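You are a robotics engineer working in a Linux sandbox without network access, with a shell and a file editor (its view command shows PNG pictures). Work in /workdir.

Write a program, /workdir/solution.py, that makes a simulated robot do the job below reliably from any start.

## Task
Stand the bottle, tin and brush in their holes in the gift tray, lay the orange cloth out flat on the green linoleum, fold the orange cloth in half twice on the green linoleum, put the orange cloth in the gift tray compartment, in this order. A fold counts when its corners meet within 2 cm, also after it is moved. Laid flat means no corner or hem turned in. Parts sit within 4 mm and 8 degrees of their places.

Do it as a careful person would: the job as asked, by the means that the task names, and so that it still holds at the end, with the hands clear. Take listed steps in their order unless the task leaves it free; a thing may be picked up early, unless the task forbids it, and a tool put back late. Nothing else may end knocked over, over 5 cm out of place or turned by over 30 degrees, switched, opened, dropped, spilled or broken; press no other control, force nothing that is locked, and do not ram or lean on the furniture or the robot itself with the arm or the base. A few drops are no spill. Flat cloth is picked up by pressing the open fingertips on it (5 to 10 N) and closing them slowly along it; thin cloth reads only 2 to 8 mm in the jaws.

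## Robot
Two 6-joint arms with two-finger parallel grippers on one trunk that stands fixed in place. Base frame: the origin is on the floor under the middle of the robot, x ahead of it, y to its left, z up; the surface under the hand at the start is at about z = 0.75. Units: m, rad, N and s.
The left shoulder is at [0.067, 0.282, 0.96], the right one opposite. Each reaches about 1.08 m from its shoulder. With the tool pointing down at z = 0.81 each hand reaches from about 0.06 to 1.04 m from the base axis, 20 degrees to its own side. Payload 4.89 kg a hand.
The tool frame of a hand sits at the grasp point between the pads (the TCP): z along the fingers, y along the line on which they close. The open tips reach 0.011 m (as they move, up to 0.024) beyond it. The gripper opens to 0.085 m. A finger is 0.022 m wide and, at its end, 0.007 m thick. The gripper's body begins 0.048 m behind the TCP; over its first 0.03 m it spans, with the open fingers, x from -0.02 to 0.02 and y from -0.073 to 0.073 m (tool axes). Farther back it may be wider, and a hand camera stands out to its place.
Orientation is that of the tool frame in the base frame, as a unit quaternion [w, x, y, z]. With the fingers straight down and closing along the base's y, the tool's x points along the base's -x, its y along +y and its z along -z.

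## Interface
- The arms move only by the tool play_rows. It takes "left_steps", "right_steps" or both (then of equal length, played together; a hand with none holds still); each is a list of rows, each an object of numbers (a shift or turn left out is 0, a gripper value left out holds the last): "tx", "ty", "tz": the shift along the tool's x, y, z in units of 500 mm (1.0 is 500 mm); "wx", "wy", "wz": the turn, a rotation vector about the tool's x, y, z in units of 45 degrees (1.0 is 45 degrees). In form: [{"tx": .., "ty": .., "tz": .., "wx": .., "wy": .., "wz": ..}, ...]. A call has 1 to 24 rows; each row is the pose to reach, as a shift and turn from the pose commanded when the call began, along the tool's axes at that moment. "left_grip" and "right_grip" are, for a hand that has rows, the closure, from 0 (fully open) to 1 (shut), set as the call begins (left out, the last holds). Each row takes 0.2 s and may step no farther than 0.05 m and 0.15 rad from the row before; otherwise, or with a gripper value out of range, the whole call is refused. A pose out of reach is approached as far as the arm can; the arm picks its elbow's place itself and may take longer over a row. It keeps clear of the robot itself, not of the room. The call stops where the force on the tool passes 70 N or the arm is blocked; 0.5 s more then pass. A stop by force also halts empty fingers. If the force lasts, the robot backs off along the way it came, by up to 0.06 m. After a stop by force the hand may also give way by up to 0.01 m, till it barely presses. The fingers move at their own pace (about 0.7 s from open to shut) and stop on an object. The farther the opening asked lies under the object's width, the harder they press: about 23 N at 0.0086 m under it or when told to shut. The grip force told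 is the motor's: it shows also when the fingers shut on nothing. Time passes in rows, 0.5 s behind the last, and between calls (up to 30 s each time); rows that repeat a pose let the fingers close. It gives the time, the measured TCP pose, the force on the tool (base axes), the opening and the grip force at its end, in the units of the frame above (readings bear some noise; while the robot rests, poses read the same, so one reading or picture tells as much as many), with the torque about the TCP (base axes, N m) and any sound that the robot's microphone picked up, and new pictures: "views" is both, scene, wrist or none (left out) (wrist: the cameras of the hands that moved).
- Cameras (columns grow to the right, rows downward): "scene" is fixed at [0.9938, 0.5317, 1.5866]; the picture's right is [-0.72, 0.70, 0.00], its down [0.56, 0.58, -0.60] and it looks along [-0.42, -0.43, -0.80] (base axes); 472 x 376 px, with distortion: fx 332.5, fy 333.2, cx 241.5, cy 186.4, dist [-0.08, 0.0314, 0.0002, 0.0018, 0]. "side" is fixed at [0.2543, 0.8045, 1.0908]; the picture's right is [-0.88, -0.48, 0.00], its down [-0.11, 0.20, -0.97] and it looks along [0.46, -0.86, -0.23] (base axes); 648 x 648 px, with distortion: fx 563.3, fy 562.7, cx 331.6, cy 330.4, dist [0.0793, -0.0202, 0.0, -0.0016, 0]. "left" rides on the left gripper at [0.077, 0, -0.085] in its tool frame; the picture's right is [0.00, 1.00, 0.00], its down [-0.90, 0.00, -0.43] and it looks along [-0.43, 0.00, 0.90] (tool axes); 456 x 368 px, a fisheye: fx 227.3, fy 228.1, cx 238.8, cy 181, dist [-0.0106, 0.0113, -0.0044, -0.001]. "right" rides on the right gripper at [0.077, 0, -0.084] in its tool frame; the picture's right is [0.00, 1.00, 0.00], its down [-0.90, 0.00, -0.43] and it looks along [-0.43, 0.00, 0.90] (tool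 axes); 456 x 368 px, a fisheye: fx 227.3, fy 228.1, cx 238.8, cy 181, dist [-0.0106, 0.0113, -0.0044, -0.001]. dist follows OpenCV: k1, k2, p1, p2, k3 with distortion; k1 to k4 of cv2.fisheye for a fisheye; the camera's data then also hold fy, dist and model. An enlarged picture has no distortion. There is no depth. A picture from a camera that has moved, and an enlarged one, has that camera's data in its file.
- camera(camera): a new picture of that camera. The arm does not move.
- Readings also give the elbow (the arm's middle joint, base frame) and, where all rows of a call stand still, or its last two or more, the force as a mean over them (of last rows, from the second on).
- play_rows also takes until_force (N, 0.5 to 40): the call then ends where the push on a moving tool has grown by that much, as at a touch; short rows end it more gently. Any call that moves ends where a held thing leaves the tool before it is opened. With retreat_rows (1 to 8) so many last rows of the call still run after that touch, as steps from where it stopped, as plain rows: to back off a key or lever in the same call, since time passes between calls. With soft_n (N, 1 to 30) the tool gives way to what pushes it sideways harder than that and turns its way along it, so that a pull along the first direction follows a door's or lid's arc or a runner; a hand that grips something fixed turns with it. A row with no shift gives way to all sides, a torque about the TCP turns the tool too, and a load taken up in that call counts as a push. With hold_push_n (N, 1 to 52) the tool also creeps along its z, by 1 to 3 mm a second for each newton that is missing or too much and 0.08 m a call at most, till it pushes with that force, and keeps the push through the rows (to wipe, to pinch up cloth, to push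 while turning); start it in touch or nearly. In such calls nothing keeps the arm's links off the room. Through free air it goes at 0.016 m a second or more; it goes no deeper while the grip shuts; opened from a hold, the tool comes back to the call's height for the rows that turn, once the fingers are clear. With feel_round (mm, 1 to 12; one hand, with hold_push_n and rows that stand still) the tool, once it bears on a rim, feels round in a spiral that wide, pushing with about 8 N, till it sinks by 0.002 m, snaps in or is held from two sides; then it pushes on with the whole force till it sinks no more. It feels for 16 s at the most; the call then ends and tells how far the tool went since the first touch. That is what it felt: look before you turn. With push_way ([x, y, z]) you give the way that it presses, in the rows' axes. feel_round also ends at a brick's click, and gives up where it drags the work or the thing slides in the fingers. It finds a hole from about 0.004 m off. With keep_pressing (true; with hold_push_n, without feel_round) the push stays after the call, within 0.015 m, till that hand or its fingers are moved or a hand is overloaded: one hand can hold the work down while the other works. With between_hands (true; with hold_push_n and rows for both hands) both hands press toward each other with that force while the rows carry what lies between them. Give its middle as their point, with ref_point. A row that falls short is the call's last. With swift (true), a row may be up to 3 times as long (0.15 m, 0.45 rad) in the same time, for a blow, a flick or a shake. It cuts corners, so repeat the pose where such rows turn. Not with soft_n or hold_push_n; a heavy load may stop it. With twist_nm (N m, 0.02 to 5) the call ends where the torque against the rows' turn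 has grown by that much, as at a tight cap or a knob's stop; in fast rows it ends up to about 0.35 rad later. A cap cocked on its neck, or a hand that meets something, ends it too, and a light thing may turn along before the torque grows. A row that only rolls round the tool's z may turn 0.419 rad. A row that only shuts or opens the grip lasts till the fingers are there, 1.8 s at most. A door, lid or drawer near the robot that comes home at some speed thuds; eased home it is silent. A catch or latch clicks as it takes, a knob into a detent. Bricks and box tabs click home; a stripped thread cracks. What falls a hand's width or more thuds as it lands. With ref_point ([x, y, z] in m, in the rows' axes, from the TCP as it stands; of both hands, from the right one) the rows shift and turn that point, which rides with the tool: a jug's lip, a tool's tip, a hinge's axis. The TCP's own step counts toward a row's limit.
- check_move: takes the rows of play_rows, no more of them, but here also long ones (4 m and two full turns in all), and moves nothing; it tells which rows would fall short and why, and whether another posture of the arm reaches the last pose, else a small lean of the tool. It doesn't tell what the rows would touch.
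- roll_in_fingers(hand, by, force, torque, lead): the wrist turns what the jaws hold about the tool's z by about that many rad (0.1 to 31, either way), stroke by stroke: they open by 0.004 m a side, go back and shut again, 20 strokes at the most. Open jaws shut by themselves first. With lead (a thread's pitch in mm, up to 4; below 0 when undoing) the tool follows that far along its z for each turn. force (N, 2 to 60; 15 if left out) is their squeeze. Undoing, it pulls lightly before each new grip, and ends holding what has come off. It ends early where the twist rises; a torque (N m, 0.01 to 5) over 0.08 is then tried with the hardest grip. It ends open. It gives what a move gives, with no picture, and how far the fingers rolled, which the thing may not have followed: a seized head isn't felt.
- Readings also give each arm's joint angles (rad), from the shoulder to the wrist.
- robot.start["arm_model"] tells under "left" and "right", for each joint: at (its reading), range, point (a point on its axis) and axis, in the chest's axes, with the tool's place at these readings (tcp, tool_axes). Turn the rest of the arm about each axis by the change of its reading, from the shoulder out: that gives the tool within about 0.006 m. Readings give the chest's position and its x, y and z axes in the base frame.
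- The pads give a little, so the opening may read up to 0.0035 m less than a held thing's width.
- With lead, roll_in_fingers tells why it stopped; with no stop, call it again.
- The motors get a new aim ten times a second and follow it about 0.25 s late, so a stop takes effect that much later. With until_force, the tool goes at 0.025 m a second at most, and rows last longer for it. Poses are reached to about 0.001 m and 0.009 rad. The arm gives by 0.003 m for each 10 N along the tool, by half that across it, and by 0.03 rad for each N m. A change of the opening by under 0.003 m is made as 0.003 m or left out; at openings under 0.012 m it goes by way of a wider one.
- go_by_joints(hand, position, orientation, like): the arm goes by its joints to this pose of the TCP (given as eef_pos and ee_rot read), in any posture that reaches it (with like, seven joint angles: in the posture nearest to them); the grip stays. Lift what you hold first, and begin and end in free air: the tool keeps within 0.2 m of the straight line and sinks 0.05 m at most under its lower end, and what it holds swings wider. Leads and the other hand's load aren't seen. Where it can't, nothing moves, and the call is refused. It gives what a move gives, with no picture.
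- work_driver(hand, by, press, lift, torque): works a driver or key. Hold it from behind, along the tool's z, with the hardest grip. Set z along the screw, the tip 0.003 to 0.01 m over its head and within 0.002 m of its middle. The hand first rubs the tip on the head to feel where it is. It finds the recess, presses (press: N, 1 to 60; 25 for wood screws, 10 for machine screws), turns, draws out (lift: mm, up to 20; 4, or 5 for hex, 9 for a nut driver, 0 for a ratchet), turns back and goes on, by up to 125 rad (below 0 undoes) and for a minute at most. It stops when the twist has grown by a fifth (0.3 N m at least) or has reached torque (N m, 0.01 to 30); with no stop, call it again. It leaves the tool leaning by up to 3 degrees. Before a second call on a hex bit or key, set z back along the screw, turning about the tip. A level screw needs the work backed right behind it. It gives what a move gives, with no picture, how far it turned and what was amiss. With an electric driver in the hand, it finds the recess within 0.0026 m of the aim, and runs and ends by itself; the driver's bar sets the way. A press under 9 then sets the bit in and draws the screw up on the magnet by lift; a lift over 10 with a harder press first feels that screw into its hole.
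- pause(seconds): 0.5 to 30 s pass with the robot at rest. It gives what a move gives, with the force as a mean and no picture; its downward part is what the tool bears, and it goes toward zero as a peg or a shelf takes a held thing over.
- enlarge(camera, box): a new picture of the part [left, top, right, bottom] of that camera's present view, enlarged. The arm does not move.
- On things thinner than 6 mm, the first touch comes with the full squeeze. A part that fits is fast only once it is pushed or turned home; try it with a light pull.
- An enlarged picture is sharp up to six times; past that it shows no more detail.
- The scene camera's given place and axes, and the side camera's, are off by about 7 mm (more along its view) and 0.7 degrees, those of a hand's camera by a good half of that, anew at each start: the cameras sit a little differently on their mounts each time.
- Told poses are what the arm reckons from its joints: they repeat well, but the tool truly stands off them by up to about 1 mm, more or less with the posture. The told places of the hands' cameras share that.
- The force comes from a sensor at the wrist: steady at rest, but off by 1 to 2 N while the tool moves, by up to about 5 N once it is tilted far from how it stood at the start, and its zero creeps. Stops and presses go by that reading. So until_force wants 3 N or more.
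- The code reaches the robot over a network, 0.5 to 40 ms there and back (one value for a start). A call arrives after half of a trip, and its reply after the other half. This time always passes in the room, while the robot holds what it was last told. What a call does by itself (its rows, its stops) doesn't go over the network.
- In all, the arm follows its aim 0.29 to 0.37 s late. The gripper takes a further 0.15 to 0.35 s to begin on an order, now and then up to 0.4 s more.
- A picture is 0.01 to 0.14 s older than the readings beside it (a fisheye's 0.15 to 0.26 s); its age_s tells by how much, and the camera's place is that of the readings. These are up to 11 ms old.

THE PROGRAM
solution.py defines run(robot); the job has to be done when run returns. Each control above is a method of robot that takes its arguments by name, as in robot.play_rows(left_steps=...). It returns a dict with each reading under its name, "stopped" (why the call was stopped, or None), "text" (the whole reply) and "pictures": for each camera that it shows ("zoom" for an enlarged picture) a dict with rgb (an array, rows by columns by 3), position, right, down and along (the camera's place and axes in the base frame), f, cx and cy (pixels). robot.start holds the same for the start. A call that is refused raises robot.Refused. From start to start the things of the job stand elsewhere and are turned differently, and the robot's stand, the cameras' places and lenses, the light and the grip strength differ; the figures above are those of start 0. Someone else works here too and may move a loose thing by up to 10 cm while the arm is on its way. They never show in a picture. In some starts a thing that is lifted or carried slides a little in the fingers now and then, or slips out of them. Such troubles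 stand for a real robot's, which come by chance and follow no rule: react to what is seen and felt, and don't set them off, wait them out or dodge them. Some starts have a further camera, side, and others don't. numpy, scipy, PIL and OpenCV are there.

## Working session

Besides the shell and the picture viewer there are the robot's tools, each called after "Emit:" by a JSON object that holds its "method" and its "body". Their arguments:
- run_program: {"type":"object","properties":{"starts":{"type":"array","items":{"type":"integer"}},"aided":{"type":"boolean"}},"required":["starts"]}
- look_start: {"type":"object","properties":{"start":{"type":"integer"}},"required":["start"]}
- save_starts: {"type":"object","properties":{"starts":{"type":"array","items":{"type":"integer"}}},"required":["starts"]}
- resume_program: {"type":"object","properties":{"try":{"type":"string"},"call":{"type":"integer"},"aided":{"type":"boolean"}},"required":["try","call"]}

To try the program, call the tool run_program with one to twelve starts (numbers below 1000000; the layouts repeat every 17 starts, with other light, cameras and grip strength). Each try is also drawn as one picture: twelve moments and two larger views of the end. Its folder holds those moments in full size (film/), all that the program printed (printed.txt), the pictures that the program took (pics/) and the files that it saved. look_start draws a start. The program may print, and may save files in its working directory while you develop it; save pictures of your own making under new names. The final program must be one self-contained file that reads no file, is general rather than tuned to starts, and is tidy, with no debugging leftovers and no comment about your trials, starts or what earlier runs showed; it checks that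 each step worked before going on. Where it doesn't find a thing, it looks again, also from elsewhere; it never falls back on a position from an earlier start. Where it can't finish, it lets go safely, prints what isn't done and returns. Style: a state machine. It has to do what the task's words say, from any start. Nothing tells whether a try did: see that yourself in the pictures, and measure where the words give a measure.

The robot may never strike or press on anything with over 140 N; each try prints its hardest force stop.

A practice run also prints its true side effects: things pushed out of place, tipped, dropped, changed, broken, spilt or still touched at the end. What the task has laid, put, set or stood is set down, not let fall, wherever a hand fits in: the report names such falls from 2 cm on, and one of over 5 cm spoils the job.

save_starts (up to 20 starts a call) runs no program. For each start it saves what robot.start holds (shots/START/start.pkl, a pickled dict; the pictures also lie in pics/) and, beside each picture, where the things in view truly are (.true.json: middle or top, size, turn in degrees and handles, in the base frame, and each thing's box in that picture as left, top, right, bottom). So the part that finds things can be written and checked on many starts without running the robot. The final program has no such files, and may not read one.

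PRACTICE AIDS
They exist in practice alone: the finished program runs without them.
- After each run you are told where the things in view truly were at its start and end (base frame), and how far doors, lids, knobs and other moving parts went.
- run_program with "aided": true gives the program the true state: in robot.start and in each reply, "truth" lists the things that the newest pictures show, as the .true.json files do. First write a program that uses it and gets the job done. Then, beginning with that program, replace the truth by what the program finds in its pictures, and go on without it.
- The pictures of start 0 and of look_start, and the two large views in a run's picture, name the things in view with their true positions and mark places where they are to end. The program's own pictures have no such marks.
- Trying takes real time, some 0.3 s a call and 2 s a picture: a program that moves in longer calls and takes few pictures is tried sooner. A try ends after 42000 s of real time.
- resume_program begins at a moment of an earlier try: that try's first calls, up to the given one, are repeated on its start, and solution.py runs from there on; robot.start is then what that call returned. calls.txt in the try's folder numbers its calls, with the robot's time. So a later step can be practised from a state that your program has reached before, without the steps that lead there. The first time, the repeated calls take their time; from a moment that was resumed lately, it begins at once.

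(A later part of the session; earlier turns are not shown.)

```bash
cd /workdir/dev; cat core.py calib.py things.py
```

```text
import time
from collections import Counter, namedtuple
from enum import Enum
from functools import lru_cache

import cv2
import numpy as np
from scipy import ndimage
from scipy.optimize import least_squares
from scipy.spatial.transform import Rotation, Slerp

HANDS = ("left", "right")
SIDE = dict(left=1, right=-1)
UP = np.array([0.0, 0.0, 1.0])
AHEAD = np.array([1.0, 0.0])
DOWN = np.diag([-1.0, 1.0, -1.0])
FULL_OPENING = 0.0853
TABLE = 0.75


# ---------------------------------------------------------------- geometry

def unit(v):
    v = np.asarray(v, float)
    return v / (np.linalg.norm(v) + 1e-12)


def norm(v):
    return float(np.linalg.norm(v))


def heading(v):
    return float(np.arctan2(v[1], v[0]))


def way(angle):
    return np.array([np.cos(angle), np.sin(angle)])


def across(v):
    """The vector turned a quarter turn to the left."""
    return np.array([-v[1], v[0]])


def wrap(angle, period=2 * np.pi):
    return (angle + period / 2) % period - period / 2


def at(xy, z):
    return np.array([xy[0], xy[1], z], float)


def spin(rotvec):
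    return Rotation.from_rotvec(rotvec).as_matrix()


def tool(yaw=0.0, pitch=0.0):
    """Fingers down, turned by yaw and swung forward by pitch about the line on which they close."""
    return spin(UP * yaw) @ spin([0, -pitch, 0]) @ DOWN


def leaned(rot, toward, angle):
    """The orientation with the fingers swung by angle toward a level direction."""
    return spin(-angle * at(across(unit(toward)), 0)) @ rot


def facing(toward, dip, camera):
    """Fingers one over the other, pointing along a level direction and dipped; the camera to the left (1) or right (-1)."""
    return leaned(tool(heading(toward) - camera * np.pi / 2), toward, np.pi / 2 - dip)


def yaw_of(rot):
    return wrap(heading(rot[:, 1]) - np.pi / 2)


def turn_between(start, end):
    """The turn from one orientation to another in tool axes, the way round that the wrist can go."""
    turn = Rotation.from_matrix(start.T @ end).as_rotvec()
    swing = yaw_of(end) - yaw_of(start)
    if abs(swing) > 2 and (start @ turn)[2] * swing < 0:
        turn = turn * (1 - 2 * np.pi / norm(turn))
    return turn


def between(one, other):
    """Poses all along the straight way from one to another."""
    shift, turn = other[0] - one[0], turn_between(one[1], other[1])
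    count = int(max(norm(shift) / 0.025, norm(turn) / 0.25)) + 2
    return [(one[0] + shift * t, one[1] @ spin(turn * t)) for t in np.linspace(0, 1, count)]


def tip_reach(opening):
    """How far the finger tips stand out beyond the TCP at this opening."""
    return float(np.interp(opening, [0, 0.02, 0.038, 0.06, 0.08, 0.0853],
                           [0.0245, 0.0245, 0.023, 0.0193, 0.013, 0.011]))


def gripper_boxes(opening):
    """One half of the gripper as boxes: spans along the tool's x, y and z."""
    w, tip = opening / 2, tip_reach(opening)
    return [((-0.011, 0.011), (w, w + 0.007), (tip - 0.04, tip)),
            ((-0.011, 0.011), (w, w + 0.015), (tip - 0.04, tip - 0.018)),
            ((-0.018, 0.018), (w, w + 0.030), (tip - 0.06, tip - 0.040)),
            ((-0.02, 0.02), (0, max(0.062, w + 0.031)), (-0.078, -0.048))]


def lattice(spans, spacing=0.01):
    axes = [np.linspace(low, high, int((high - low) / spacing) + 2) for low, high in spans]
    return np.stack(np.meshgrid(*axes), -1).reshape(-1, len(spans))


@lru_cache(maxsize=None)
def gripper_balls(opening):
    """The gripper and its camera as balls in the tool's axes: rows of x, y, z and radius."""
    half = np.vstack([lattice(box) for box in gripper_boxes(opening)])
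    skin = np.c_[np.vstack([half, half * [1, -1, 1]]), np.zeros(2 * len(half))]
    shaft = [(0, 0, -z, 0.045) for z in np.arange(0.1, 0.26, 0.03)]
    return np.vstack([skin, (0.077, 0, -0.095, 0.028), (0.045, 0, -0.1, 0.025), shaft])


def placed(balls, pos, rot):
    return np.c_[pos + balls[:, :3] @ rot.T, balls[:, 3]]


# ---------------------------------------------------------------- arms

class Arms:
    """Moves both arms in base coordinates and keeps the newest readings."""

    def __init__(self, robot):
        self.robot = robot
        self.last = robot.start
        self.moved = False
        self.links = {h: self._links(h) for h in HANDS}

    def _links(self, hand):
        model = self.robot.start["arm_model"][hand]
        point = np.array(model["point"]) + self.robot.start["chest position"]
        side = unit(model["axis"][1])
        flat = lambda v: norm(v - side * (v @ side))
        return dict(base=point[0], offset=float((point[6] - point[0]) @ side),
                    upper=flat(point[3] - point[0]), fore=flat(point[4] - point[3]),
                    wrist=flat(point[6] - point[4] - UP * (point[6][2] - point[4][2])),
                    hand=float(point[4][2] - model["tcp"][2] - self.robot.start["chest position"][2]))

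    def _wrist(self, hand, pos, rot):
        """Where the forearm ends, the way from there to the wrist, and the way from the wrist to the tool's axis."""
        link = self.links[hand]
        wrist = np.asarray(pos) - link["hand"] * rot[:, 2]
        out = (wrist - link["base"])[:2]
        side = at(across(way(heading(out) - np.arcsin(np.clip(link["offset"] / norm(out), -1, 1)))), 0)
        ahead = unit(np.cross(rot[:, 2], side)) * link["wrist"]
        return wrist - link["offset"] * side - ahead, link["offset"] * side, ahead

    def spare_reach(self, hand, pos, rot):
        """How much farther the arm could stretch at this pose; below 0 it is out of reach."""
        link = self.links[hand]
        return link["upper"] + link["fore"] - norm(self._wrist(hand, pos, rot)[0] - link["base"])

    def homeward(self, hand, xy):
        return unit(self.links[hand]["base"][:2] - xy[:2])

    def body(self, hand, pos, rot, opening):
        """The gripper, its camera, the wrist and the forearm at a pose as balls: rows of x, y, z and radius."""
        link, (end, side, ahead) = self.links[hand], self._wrist(hand, pos, rot)
        span = link["base"] - end
        bend = np.arccos(min(1, (link["fore"] ** 2 + span @ span - link["upper"] ** 2) / (2 * link["fore"] * norm(span))))
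        back = spin(unit(np.cross(span, UP)) * bend) @ unit(span)
        wrist = [end + side * t for t in np.arange(-0.2, 1.2, 0.15)] + [end + side + ahead / 2]
        wrist += [end + back * t for t in np.arange(0.04, 0.3, 0.04)]
        return np.vstack([placed(gripper_balls(round(opening, 3)), pos, rot), np.c_[wrist, np.full(len(wrist), 0.045)]])

    def pos(self, hand):
        return np.array(self.last[hand + "_eef_pos"], float)

    def rot(self, hand):
        w, x, y, z = self.last[hand + "_ee_rot"]
        return Rotation.from_quat([x, y, z, w]).as_matrix()

    def opening(self, hand):
        return float(self.last[hand + "_width"])

    def force(self, hand):
        return np.array(self.last[hand + "_force"], float)

    def tips(self, hand):
        return self.pos(hand) + self.rot(hand)[:, 2] * tip_reach(self.opening(hand))

    def call(self, name, **args):
        reply = getattr(self.robot, name)(**args)
        if "left_eef_pos" in reply:
            self.last = reply
        self.moved = name == "play_rows"
        return reply

    def _rows(self, hand, poses):
        pos, rot = self.pos(hand), self.rot(hand)
        rows = []
        for p, r in poses:
            shift = rot.T @ (p - pos) / 0.5
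            turn = Rotation.from_matrix(rot.T @ r).as_rotvec() / (np.pi / 4)
            rows.append(dict(zip(("tx", "ty", "tz", "wx", "wy", "wz"), map(float, np.r_[shift, turn]))))
        return rows

    @staticmethod
    def _grips(hands, opening):
        if opening is None:
            return {}
        if not isinstance(opening, dict):
            opening = dict.fromkeys(hands, opening)
        return {h + "_grip": float(np.clip(1 - w / FULL_OPENING, 0, 1)) for h, w in opening.items()}

    def go(self, *stops, step=0.047, rest=0, opening=None, **options):
        """Goes through the stops: dicts of hand -> (position, orientation or None), with a step of their own if given."""
        hands = [h for h in HANDS if any(h in stop for stop in stops)]
        now = {h: (self.pos(h), self.rot(h)) for h in hands}
        path = {h: [] for h in hands}
        for stop in stops:
            legs, count = {}, 0
            for h in hands:
                p, r = stop.get(h, now[h])
                p, r = np.asarray(p, float), now[h][1] if r is None else r
                turn = turn_between(now[h][1], r)
                legs[h] = (now[h], p - now[h][0], turn)
                rows = max(norm(p - now[h][0]) / stop.get("step", step), norm(turn) / (0.3 if options.get("swift") else 0.14))
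                count = max(count, int(np.ceil(rows - 0.01)))
                now[h] = (p, r)
            for h, ((p, r), shift, turn) in legs.items():
                path[h] += [(p + shift * k / count, r @ spin(turn * k / count)) for k in range(1, count + 1)]
        for h in hands:
            path[h] += [now[h]] * max(rest, not path[h])
        for first in range(0, len(path[hands[0]]), 24):
            rows = {h + "_steps": self._rows(h, path[h][first:first + 24]) for h in hands}
            reply = self.call("play_rows", **rows, **self._grips(hands, opening), **options)
            if reply.get("stopped"):
                break
            opening = None
        return reply

    def grip(self, hands, opening, rows=1, **options):
        steps = {h + "_steps": [{}] * rows for h in hands}
        return self.call("play_rows", **steps, **self._grips(hands, opening), **options)


# ---------------------------------------------------------------- pictures

def project(pic, points):
    """The pixels at which points of the base frame appear in a picture."""
    d = np.asarray(points, float) - pic["position"]
    x, y, z = d @ pic["right"], d @ pic["down"], d @ pic["along"]
    k = pic.get("dist")
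    if pic.get("model") == "fisheye":
        r = np.hypot(x, y) + 1e-12
        t = np.arctan2(r, z)
        t = t * np.polyval([k[3], k[2], k[1], k[0], 1], t * t)
        u, v = x / r * t, y / r * t
    else:
        z = np.maximum(z, 1e-3)
        u, v = x / z, y / z
        if k is not None:
            r2 = np.minimum(u * u + v * v, 4)
            gain = np.polyval([k[4], k[1], k[0], 1], r2)
            u, v = (u * gain + 2 * k[2] * u * v + k[3] * (r2 + 2 * u * u),
                    v * gain + k[2] * (r2 + 2 * v * v) + 2 * k[3] * u * v)
    return np.stack([pic["cx"] + pic["f"] * u, pic["cy"] + pic.get("fy", pic["f"]) * v], -1)


class Plan:
    """A picture redrawn as seen from straight above on one level: rows follow x, columns y."""

    def __init__(self, pic, centre, half, z, cell=0.001):
        half = np.broadcast_to(half, 2)
        self.origin, self.cell, self.z = np.asarray(centre[:2], float) - half, cell, z
        self.eye = np.asarray(pic["position"])
        rows, cols = np.mgrid[:int(2 * half[0] / cell) + 1, :int(2 * half[1] / cell) + 1]
        self.xy = self.place(np.stack([cols, rows], -1))
        self.uv = project(pic, np.dstack([self.xy, np.full(rows.shape, z)])).astype(np.float32)
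        self.rgb = self.redraw(pic["rgb"])
        self.seen = self.redraw(pic.get("free", np.ones(pic["rgb"].shape[:2])).astype(np.float32)) > 0.99

    def redraw(self, image):
        return cv2.remap(np.ascontiguousarray(image), self.uv[..., 0], self.uv[..., 1], cv2.INTER_LINEAR)

    def place(self, pixels):
        return self.origin + np.asarray(pixels, float)[..., ::-1] * self.cell

    def crossings(self, z):
        """Where the lines of sight to its places cross another level."""
        return self.eye[:2] + (self.xy - self.eye[:2]) * (self.eye[2] - z) / (self.eye[2] - self.z)

    def pixel(self, xy):
        return ((np.asarray(xy, float)[..., :2] - self.origin) / self.cell)[..., ::-1]

    def sample(self, image, xy):
        pixels = self.pixel(xy)
        return ndimage.map_coordinates(image.astype(np.float32), [pixels[..., 1].ravel(), pixels[..., 0].ravel()],
                                       order=1).reshape(pixels.shape[:-1])


def tints(rgb, blur=0.8):
    """Redness, yellowness and brightness of each pixel."""
    smooth = cv2.GaussianBlur(rgb.astype(np.float32), (0, 0), blur) + 2
    r, g, b = np.moveaxis(np.log(smooth), -1, 0)
    return np.dstack([r - g, g - b, np.log(smooth.max(-1))])


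def free_view(pic, pos, rot, opening):
    """The pixels of a hand's picture that its own gripper does not cover."""
    free = np.ones(pic["rgb"].shape[:2], np.uint8)
    for box in gripper_boxes(opening):
        grid = lattice(np.array(box) + [-0.002, 0.002])
        for side in (1, -1):
            pixels = np.clip(project(pic, pos + (grid * [1, side, 1]) @ rot.T), -2e4, 2e4)
            cv2.fillConvexPoly(free, cv2.convexHull(pixels.astype(np.int32)), 0)
    return (free > 0) & (cv2.blur(pic["rgb"].max(-1), (3, 3)) > 6)


# ---------------------------------------------------------------- hand cameras

AXES = ("right", "down", "along")


def remounted(pic, fix):
    """The picture with its camera shifted by fix[:3] and turned by fix[3:], both in the axes of its tool."""
    turn = pic["tool"] @ spin(fix[3:]) @ pic["tool"].T
    return dict(pic, position=pic["position"] + pic["tool"] @ fix[:3], **{a: turn @ pic[a] for a in AXES})


def crest(before, top, after):
    """Where a parabola through three values has its top, counted from the middle one."""
    return 0.5 * (before - after) / (before - 2 * top + after - 1e-9)


def table_matches(one, other, centre, half):
    """Pairs of places at which two pictures show the same mark on the table."""
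    plans = [Plan(pic, centre, half, TABLE) for pic in (one, other)]
    greys = [cv2.cvtColor(plan.rgb, cv2.COLOR_RGB2GRAY).astype(np.float32) for plan in plans]
    greys = [cv2.GaussianBlur(g, (0, 0), 0.8) - cv2.GaussianBlur(g, (0, 0), 5) for g in greys]
    size, roam = 12, 20
    usable = (tints(plans[0].rgb)[..., 0] < 0.4) & (plans[0].rgb.max(-1) > 60) & plans[0].seen & plans[1].seen
    usable = ndimage.minimum_filter(usable, 2 * size + 5)
    usable[:size + roam] = usable[-size - roam:] = usable[:, :size + roam] = usable[:, -size - roam:] = False
    marks = cv2.goodFeaturesToTrack(greys[0], 150, 0.005, 10, mask=usable.astype(np.uint8), blockSize=15)
    pairs = []
    for col, row in ([] if marks is None else marks[:, 0].astype(int)):
        patch, field = [g[row - r:row + r + 1, col - r:col + r + 1] for g, r in zip(greys, (size, size + roam))]
        score = cv2.matchTemplate(field, patch, cv2.TM_CCOEFF_NORMED)
        i, j = np.unravel_index(np.argmax(score), score.shape)
        if score[i, j] > 0.8 and 0 < min(i, j) and max(i, j) < 2 * roam:
            shift = np.array([j + crest(*score[i, j - 1:j + 2]), i + crest(*score[i - 1:i + 2, j])]) - roam
            pairs.append([at(plans[0].place(np.array([col, row]) + d), TABLE) for d in (0, shift)])
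    return np.array(pairs).reshape(-1, 2, 3)


def mount_error(pics, centre, half):
< truncated lines 356-382 >
... TABLE + 0.03
TRAY_HALF = (0.1027, 0.1358)
COMPARTMENT = ((0.0, 0.0332), (0.0962, 0.096))
HOLES = {"bottle": ((-0.0695, -0.1004), 0.0179), "tin": ((-0.0077, -0.1), 0.0257),
         "brush": ((0.0648, -0.1), (0.0273, 0.013))}

# Redness, yellowness and brightness over those of the linoleum, and how far each may stray.
COLOURS = {
    "lino": ((0.0, 0.0, -0.05), (0.11, 0.09, 0.5)),
    "oak": ((0.47, 0.19, 0.33), (0.09, 0.09, 0.3)),
    "black": ((0.33, -0.09, -0.6), (0.1, 0.085, 0.42)),
    "glass": ((0.80, 0.52, -0.55), (0.18, 0.28, 0.45)),
    "flank": ((0.80, 0.45, -0.2), (0.16, 0.3, 0.5)),
    "metal": ((0.29, -0.13, 0.15), (0.08, 0.07, 0.5)),
    "lid": ((0.42, 0.58, 0.42), (0.17, 0.28, 0.42)),
    "glare": ((0.26, 0.23, 0.36), (0.08, 0.22, 0.2)),
    "handle": ((0.675, 0.19, 0.33), (0.11, 0.14, 0.38)),
    "seat": ((0.42, 0.09, 0.44), (0.08, 0.07, 0.24)),
    "walnut": ((0.67, 0.2, 0.08), (0.12, 0.15, 0.5)),
    "scrap": ((1.1, -0.03, 0.0), (0.35, 0.14, 0.5)),
}


def outside(points, size, middle=(0, 0)):
    """How far points lie outside a circle (size: its radius) or a rectangle (size: half of its sides)."""
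    d = np.asarray(points) - middle
    if np.isscalar(size):
        return np.linalg.norm(d, axis=-1) - size
    d = np.abs(d) - size
    return np.linalg.norm(np.maximum(d, 0), axis=-1) + np.minimum(d.max(-1), 0)


def rim(size, middle=(0, 0), spacing=0.002):
    """Points on such a circle or rectangle, and the ways that lead out of it there."""
    if np.isscalar(size):
        normals = way(np.linspace(0, 2 * np.pi, int(2 * np.pi * size / spacing), endpoint=False)).T
        return middle + size * normals, normals
    points, normals = [], []
    for n in np.array([[1, 0], [0, 1], [-1, 0], [0, -1]]):
        length = abs(across(n) @ size)
        for t in np.linspace(-0.85, 0.85, int(1.7 * length / spacing)):
            points.append(middle + n * size + across(n) * length * t)
            normals.append(n)
    return np.array(points), np.array(normals, float)


class Pose:
    """Where a thing stands, how it is turned, the level of its foot and, if it has fallen over, how it lies."""

    def __init__(self, xy, yaw=0.0, base=TABLE, fall=None):
        self.xy, self.yaw, self.base, self.fall = np.array(xy[:2], float), float(yaw), base, fall
        self.fit = 0.0
        self.axes = np.array([way(yaw), across(way(yaw))])

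    def world(self, points):
        return self.xy + np.asarray(points) @ self.axes

    def local(self, points):
        return (np.asarray(points)[..., :2] - self.xy) @ self.axes.T


# What a thing shows from above: (height, colour, size, middle, band of distances from its rim, weight).
LOOKS = {
    "lino": [(0, "lino", (LINO, LINO), (0, 0), (-0.03, 0), 1), (0, "lino", (LINO, LINO), (0, 0), (0, 0.02), -1)],
    "tray": [(0.03, "oak", TRAY_HALF, (0, 0), (-1, 0), 1), (0.03, "oak", TRAY_HALF, (0, 0), (0.003, 0.03), -0.7)],
    "bottle": [(0.089, "black", 0.0105, (0, 0), (-1, -0.002), 0.65), (0.089, "black", 0.0105, (0, 0), (0.003, 0.008), -0.5),
               (0.06, "glass", 0.0175, (0, 0), (-0.006, 0), 0.6)],
    "tin": [(0.03, "lid", 0.02, (0, 0), (-1, -0.001), 1), (0.03, "lid", 0.02, (0, 0), (0.002, 0.012), -0.8)],
    "brush": [(0.038, "handle", (0.03, 0.014), (0, 0), (-1, -0.001), 1),
              (0.038, "handle", (0.03, 0.014), (0, 0), (0.003, 0.012), -0.9)],
    "lying bottle": [(0.026, "flank", (0.012, 0.015), (-0.027, 0), (-1, 0), 0.5),
                     (0.026, "flank", (0.012, 0.015), (-0.027, 0), (0.004, 0.01), -0.5),
                     (0.026, "flank", (0.005, 0.01), (0.021, 0), (-1, 0), 0.25),
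                     (0.022, "black", (0.007, 0.009), (0.041, 0), (-1, 0), 0.35)],
    "lying tin": [(0.04, "lid", (0.005, 0.022), (0, 0), (-1, 0), 0.6), (0.04, "lid", (0.006, 0.022), (0, 0), (0.002, 0.01), -0.6),
                  (0.04, "metal", (0.005, 0.02), (-0.012, 0), (-1, 0), 0.35), (0.04, "metal", (0.002, 0.02), (0.009, 0), (-1, 0), 0.15),
                  (0.04, "metal", (0.002, 0.02), (0.016, 0), (-1, 0), -0.15)],
    "lying brush": [(0.028, "handle", (0.0085, 0.029), (0, 0), (-1, 0), 0.55),
                    (0.028, "handle", (0.0095, 0.03), (0, 0), (0.002, 0.008), -0.6),
                    (0.026, "black", (0.0095, 0.0255), (-0.02, 0), (-1, 0), 0.55)],
    "upturned tin": [(0.03, "metal", 0.023, (0, 0), (-1, 0), 1), (0.03, "metal", 0.024, (0, 0), (0.003, 0.012), -0.8)],
    "upturned brush": [(0.04, "black", (0.011, 0.026), (0, 0), (-1, 0), 0.9),
                       (0.04, "black", (0.012, 0.027), (0, 0), (0.008, 0.016), -0.9),
                       (0.04, "handle", (0.012, 0.027), (0, 0), (0.004, 0.014), -0.6)],
    "scrap": [(0.025, "scrap", (0.0425, 0.0825), (0, 0), (-1, 0), 1),
              (0.025, "scrap", (0.0425, 0.0825), (0, 0), (0.003, 0.02), -0.7)],
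    "chair": [(0.091, "seat", (0.078, 0.05), (0, -0.02), (-1, 0), 0.6),
              (0.091, "seat", (0.078, 0.07), (0, 0), (0.005, 0.02), -0.3),
              (0.222, "walnut", (0.078, 0.01), (0, 0.05), (-1, 0), 0.6),
              (0.222, "walnut", (0.078, 0.01), (0, 0.05), (0.015, 0.03), -0.3)],
}
FALLS = {"bottle": ["lying bottle"], "tin": ["lying tin", "upturned tin"], "brush": ["lying brush", "upturned brush"]}
TURNS = {"lino": [0], "bottle": [0], "tin": [0], "tray": range(0, 180, 4), "brush": range(0, 180, 10),
         "scrap": range(0, 180, 10), "chair": range(0, 360, 10), "upturned tin": [0], "upturned brush": range(0, 180, 10),
         **dict.fromkeys(("lying bottle", "lying tin", "lying brush"), range(0, 360, 10))}


def likeness(pic, colour):
    middle, stray = COLOURS[colour]
    d = (tints(pic["rgb"], 0.6) - pic["lino"] - middle) / stray
    alike = (1 / (1 + np.sum(d ** 4, -1))).astype(np.float32)
    return np.maximum(alike, likeness(pic, "glare") * (pic["rgb"][..., 1] > 215)) if colour in ("lid", "seat") else alike


def locate(name, pics, centre, half, base=TABLE, cell=0.002):
    """The pose within half of centre at which the pictures best show this thing, and how well (up to about 1)."""
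    reach = int(max(norm(size) + norm(middle) + band[1] for _, _, size, middle, band, _ in LOOKS[name]) / cell) + 1
    span = np.asarray(half) + reach * cell
    maps = {}
    for height, colour in {look[:2] for look in LOOKS[name]}:
        plans = [Plan(pic, centre, span, base + height, cell) for pic in pics]
        total = sum(plan.redraw(likeness(pic, colour)) * plan.seen for plan, pic in zip(plans, pics))
        maps[height, colour] = ((total + 0.025) / (sum(plan.seen for plan in plans) + 0.1)).astype(np.float32)
    grid = np.moveaxis(np.mgrid[-reach:reach + 1, -reach:reach + 1], 0, -1) * cell
    best = (-1.0, None)
    for yaw in np.radians(TURNS[name]):
        points, score = Pose((0, 0), yaw).local(grid), 0
        for height, colour, size, middle, band, weight in LOOKS[name]:
            d = outside(points, size, middle)
            kernel = ((band[0] <= d) & (d <= band[1])).astype(np.float32)
            score = score + weight * cv2.matchTemplate(maps[height, colour], kernel / kernel.sum(), cv2.TM_CCORR)
        row, col = np.unravel_index(np.argmax(score), score.shape)
        if score[row, col] > best[0]:
            best = (float(score[row, col]), Pose(plans[0].place([col + reach, row + reach]), yaw, base))
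    return best[1], best[0]


def tray_edges():
    rims = [rim(size, middle, 0.004) for middle, size in (*HOLES.values(), COMPARTMENT)]
    points, normals = rim(TRAY_HALF, spacing=0.004)
    return np.vstack([p for p, _ in rims] + [points]), np.vstack([-n for _, n in rims] + [normals])


# Edges on a thing's top: height, points, the ways in which the picture falls off there, and the tints that fall.
EDGES = {
    "lino": (0, *rim((LINO, LINO), spacing=0.006), (-1, 0, 0)),
    "tray": (0.03, *tray_edges(), (0, 0, 1)),
    "bottle": (0.089, *rim(0.0105, spacing=0.001), (-1, -0.7, 0)),
    "tin": (0.03, *rim(0.02), (0, 1, 0)),
    "brush": (0.035, *rim((0.03, 0.014), spacing=0.0015), (1.5, 0.5, 0)),
}


def fit_edges(name, pic, pose, searches=(0.006, 0.003, 0.0015)):
    """Draws a pose onto the thing's edges in a picture; also gives the share of the edges in view that agree."""
    height, points, normals, mix = EDGES[name]
    image = tints(pic["rgb"], 0.7) @ np.array(mix, np.float32)
    free, eye = pic["free"].astype(np.float32), pic["position"]
    level, turns, rises = pose.base + height, len(TURNS[name]) > 1, name == "tray"
    walled = rises & (outside(points, TRAY_HALF) > -0.001)  # Seen from outside, a wall's foot may pass for its top.
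    for search in np.repeat(searches, 2):
        steps = np.arange(-search - 0.001, search + 0.0011, 0.00025)
        out, edge = normals @ pose.axes, pose.world(points)
        xy = edge[:, None] + out[:, None] * steps[:, None]
        uv = project(pic, np.dstack([xy, np.full(xy.shape[:2], level)])).astype(np.float32)
        profile, seen = [cv2.remap(im, uv[..., 0], uv[..., 1], cv2.INTER_LINEAR) for im in (image, free)]
        fall = (profile[:, :-8] - profile[:, 8:] + profile[:, 2:-6] - profile[:, 6:-2]) / 1.5
        seen = (seen.min(1) > 0.99) & ~(walled & (np.sum((eye[:2] - edge) * out, 1) > 0.01))
        gap, strong = steps[np.argmax(fall, 1) + 4], seen & (fall.max(1) > 0.05)
        if strong.sum() < 15:
            return pose, 0.0
        arm = edge - pose.xy
        slope = np.c_[out, turns * (arm[:, 0] * out[:, 1] - arm[:, 1] * out[:, 0]),
                      (rises and search < 0.01) * np.sum((edge - eye[:2]) * out, 1) / (eye[2] - level)]
        move = np.zeros(4)
        for scale in (search, search / 2, search / 4, search / 4):
            weight = strong / (1 + ((gap - slope @ move) / scale) ** 2)
            move = np.linalg.lstsq(np.vstack([slope * weight[:, None], np.diag([0.1, 0.1, 0.001, 0.3])]),
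                                   np.r_[gap * weight, 0, 0, 0, 0.3 * (pose.base + height - level)], rcond=None)[0]
        pose, level = Pose(pose.xy + move[:2], pose.yaw + move[2], pose.base), level + move[3]
    agree, lengthwise = strong & (np.abs(gap - slope @ move) < 0.0012), np.abs(normals[:, 0]) > 0.7
    return pose, min(float(agree[kind].sum() / max(seen[kind].sum(), min(20, 0.5 * kind.sum()))) for kind in (lengthwise, ~lengthwise))


def look_alikes(tray):
    """The poses of the tray that share this one's outline or its square compartment."""
    poses = [tray, Pose(tray.xy, tray.yaw + np.pi)]
    return poses + [Pose(Pose(pose.world(COMPARTMENT[0]), pose.yaw + turn).world(np.negative(COMPARTMENT[0])), pose.yaw + turn)
                    for pose in poses for turn in (np.pi / 2, np.pi, -np.pi / 2)]


def lino_tint(pic, centre, half):
    """The tints of the largest evenly green patch on the table."""
    plan = Plan(pic, centre, half, TABLE, 0.004)
    tint = plan.redraw(tints(pic["rgb"]))
    green = np.clip(0.1 - tint[..., 0], 0, 0.4) * (tint[..., 1] > -0.05) * plan.seen
    row, col = np.unravel_index(np.argmax(cv2.blur(green.astype(np.float32), (25, 25))), green.shape)
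    patch = tint[max(row - 12, 0):row + 13, max(col - 12, 0):col + 13].reshape(-1, 3)
    return np.median(patch, 0)


# The room that a thing takes up: (size, middle, height).
SOLIDS = {
    "bottle": [(0.0175, (0, 0), 0.072), (0.011, (0, 0), 0.089)],
    "tin": [(0.025, (0, 0), 0.03)],
    "brush": [((0.03, 0.014), (0, 0), 0.04)],
    "lying bottle": [((0.036, 0.0175), (-0.004, 0), 0.035), ((0.0085, 0.011), (0.0405, 0), 0.029)],
    "lying tin": [((0.015, 0.025), (-0.003, 0), 0.05)],
    "lying brush": [((0.02, 0.03), (-0.0115, 0), 0.028)],
    "upturned tin": [(0.025, (0, 0), 0.03)],
    "upturned brush": [((0.014, 0.03), (0, 0), 0.04)],
    "tray": [(TRAY_HALF, (0, 0), 0.03)],
    "stack": [((CLOTH / 4, CLOTH / 4), (0, 0), 0.015)],
    "scrap": [((0.0475, 0.0875), (0, 0), 0.03)],
    "chair": [((0.08, 0.072), (0, 0), 0.095), ((0.08, 0.014), (0, 0.05), 0.255)],
}


def clearance(balls, things):
    """The least gap between balls (x, y, z, radius) and things (name -> pose)."""
    least = 1.0
    for name, pose in things.items():
        for size, middle, height in SOLIDS[pose.fall or name]:
            beside, over = outside(pose.local(balls), size, middle), balls[:, 2] - pose.base - height
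            gap = np.where((beside > 0) & (over > 0), np.hypot(beside, over), np.maximum(beside, over))
            least = min(least, float(np.min(gap - balls[:, 3])))
    return least


def skin(name, pose):
    """A thing's foot and top as balls."""
    return np.vstack([np.c_[pose.world(points), np.full(len(points), pose.base + z), np.zeros(len(points))]
                      for size, middle, height in SOLIDS[pose.fall or name] for z in (0, height)
                      for points in [rim(size, middle, 0.008)[0]]])


def hidden(pic, skins):
    """The picture without the pixels that things with these skins cover above the tray."""
    free = pic["free"].astype(np.uint8)
    for balls in skins:
        pixels = project(pic, np.c_[balls[:, :2], np.maximum(balls[:, 2], TRAY_TOP)])
        cv2.fillConvexPoly(free, cv2.convexHull(np.clip(pixels, -2e4, 2e4).astype(np.int32)), 0)
    return dict(pic, free=free > 0)


class Eyes:
    """Takes pictures, with the hands' cameras put right and the colours measured against the linoleum."""

    def __init__(self, arms):
        self.arms, self.tint = arms, {}
        self.fix = {h: np.zeros(6) for h in HANDS}
        self.mount = {}
        for hand in HANDS:
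            pic, rot = arms.robot.start["pictures"][hand], arms.rot(hand)
            self.mount[hand] = dict(pic, position=rot.T @ (pic["position"] - arms.pos(hand)),
                                    **{a: rot.T @ pic[a] for a in AXES})

    def dressed(self, pic, camera):
        pic = dict(pic, lino=self.tint.get(camera), free=np.ones(pic["rgb"].shape[:2], bool))
        if camera in HANDS:
            pic = remounted(dict(pic, tool=self.arms.rot(camera)), self.fix[camera])
            pic["free"] = free_view(pic, self.arms.pos(camera), pic["tool"], self.arms.opening(camera))
        return pic

    def _take(self, name, **args):
        if self.arms.moved:
            time.sleep(0.3)
        return self.arms.call(name, **args)["pictures"]

    def wide(self, camera):
        return self.dressed(self._take("camera", camera=camera)[camera], camera)

    def close(self, hand, centre, half, z=TABLE):
        """An enlarged picture of a level patch."""
        half = np.broadcast_to(half, 2)
        patch = np.array([at(centre[:2] + half * (i, j), z) for i in (-1, 0, 1) for j in (-1, 0, 1)])
        pixels = project(self.mount[hand], (patch - self.arms.pos(hand)) @ self.arms.rot(hand))
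        height, width = self.mount[hand]["rgb"].shape[:2]
        low = np.clip(pixels.min(0), (0.08 * width, 0), (0.7 * width, 0.6 * height))
        high = np.clip(pixels.max(0), low + 60, (0.94 * width, 0.82 * height))
        return self.dressed(self._take("enlarge", camera=hand, box=[int(v) for v in (*low, *high)])["zoom"], hand)
```

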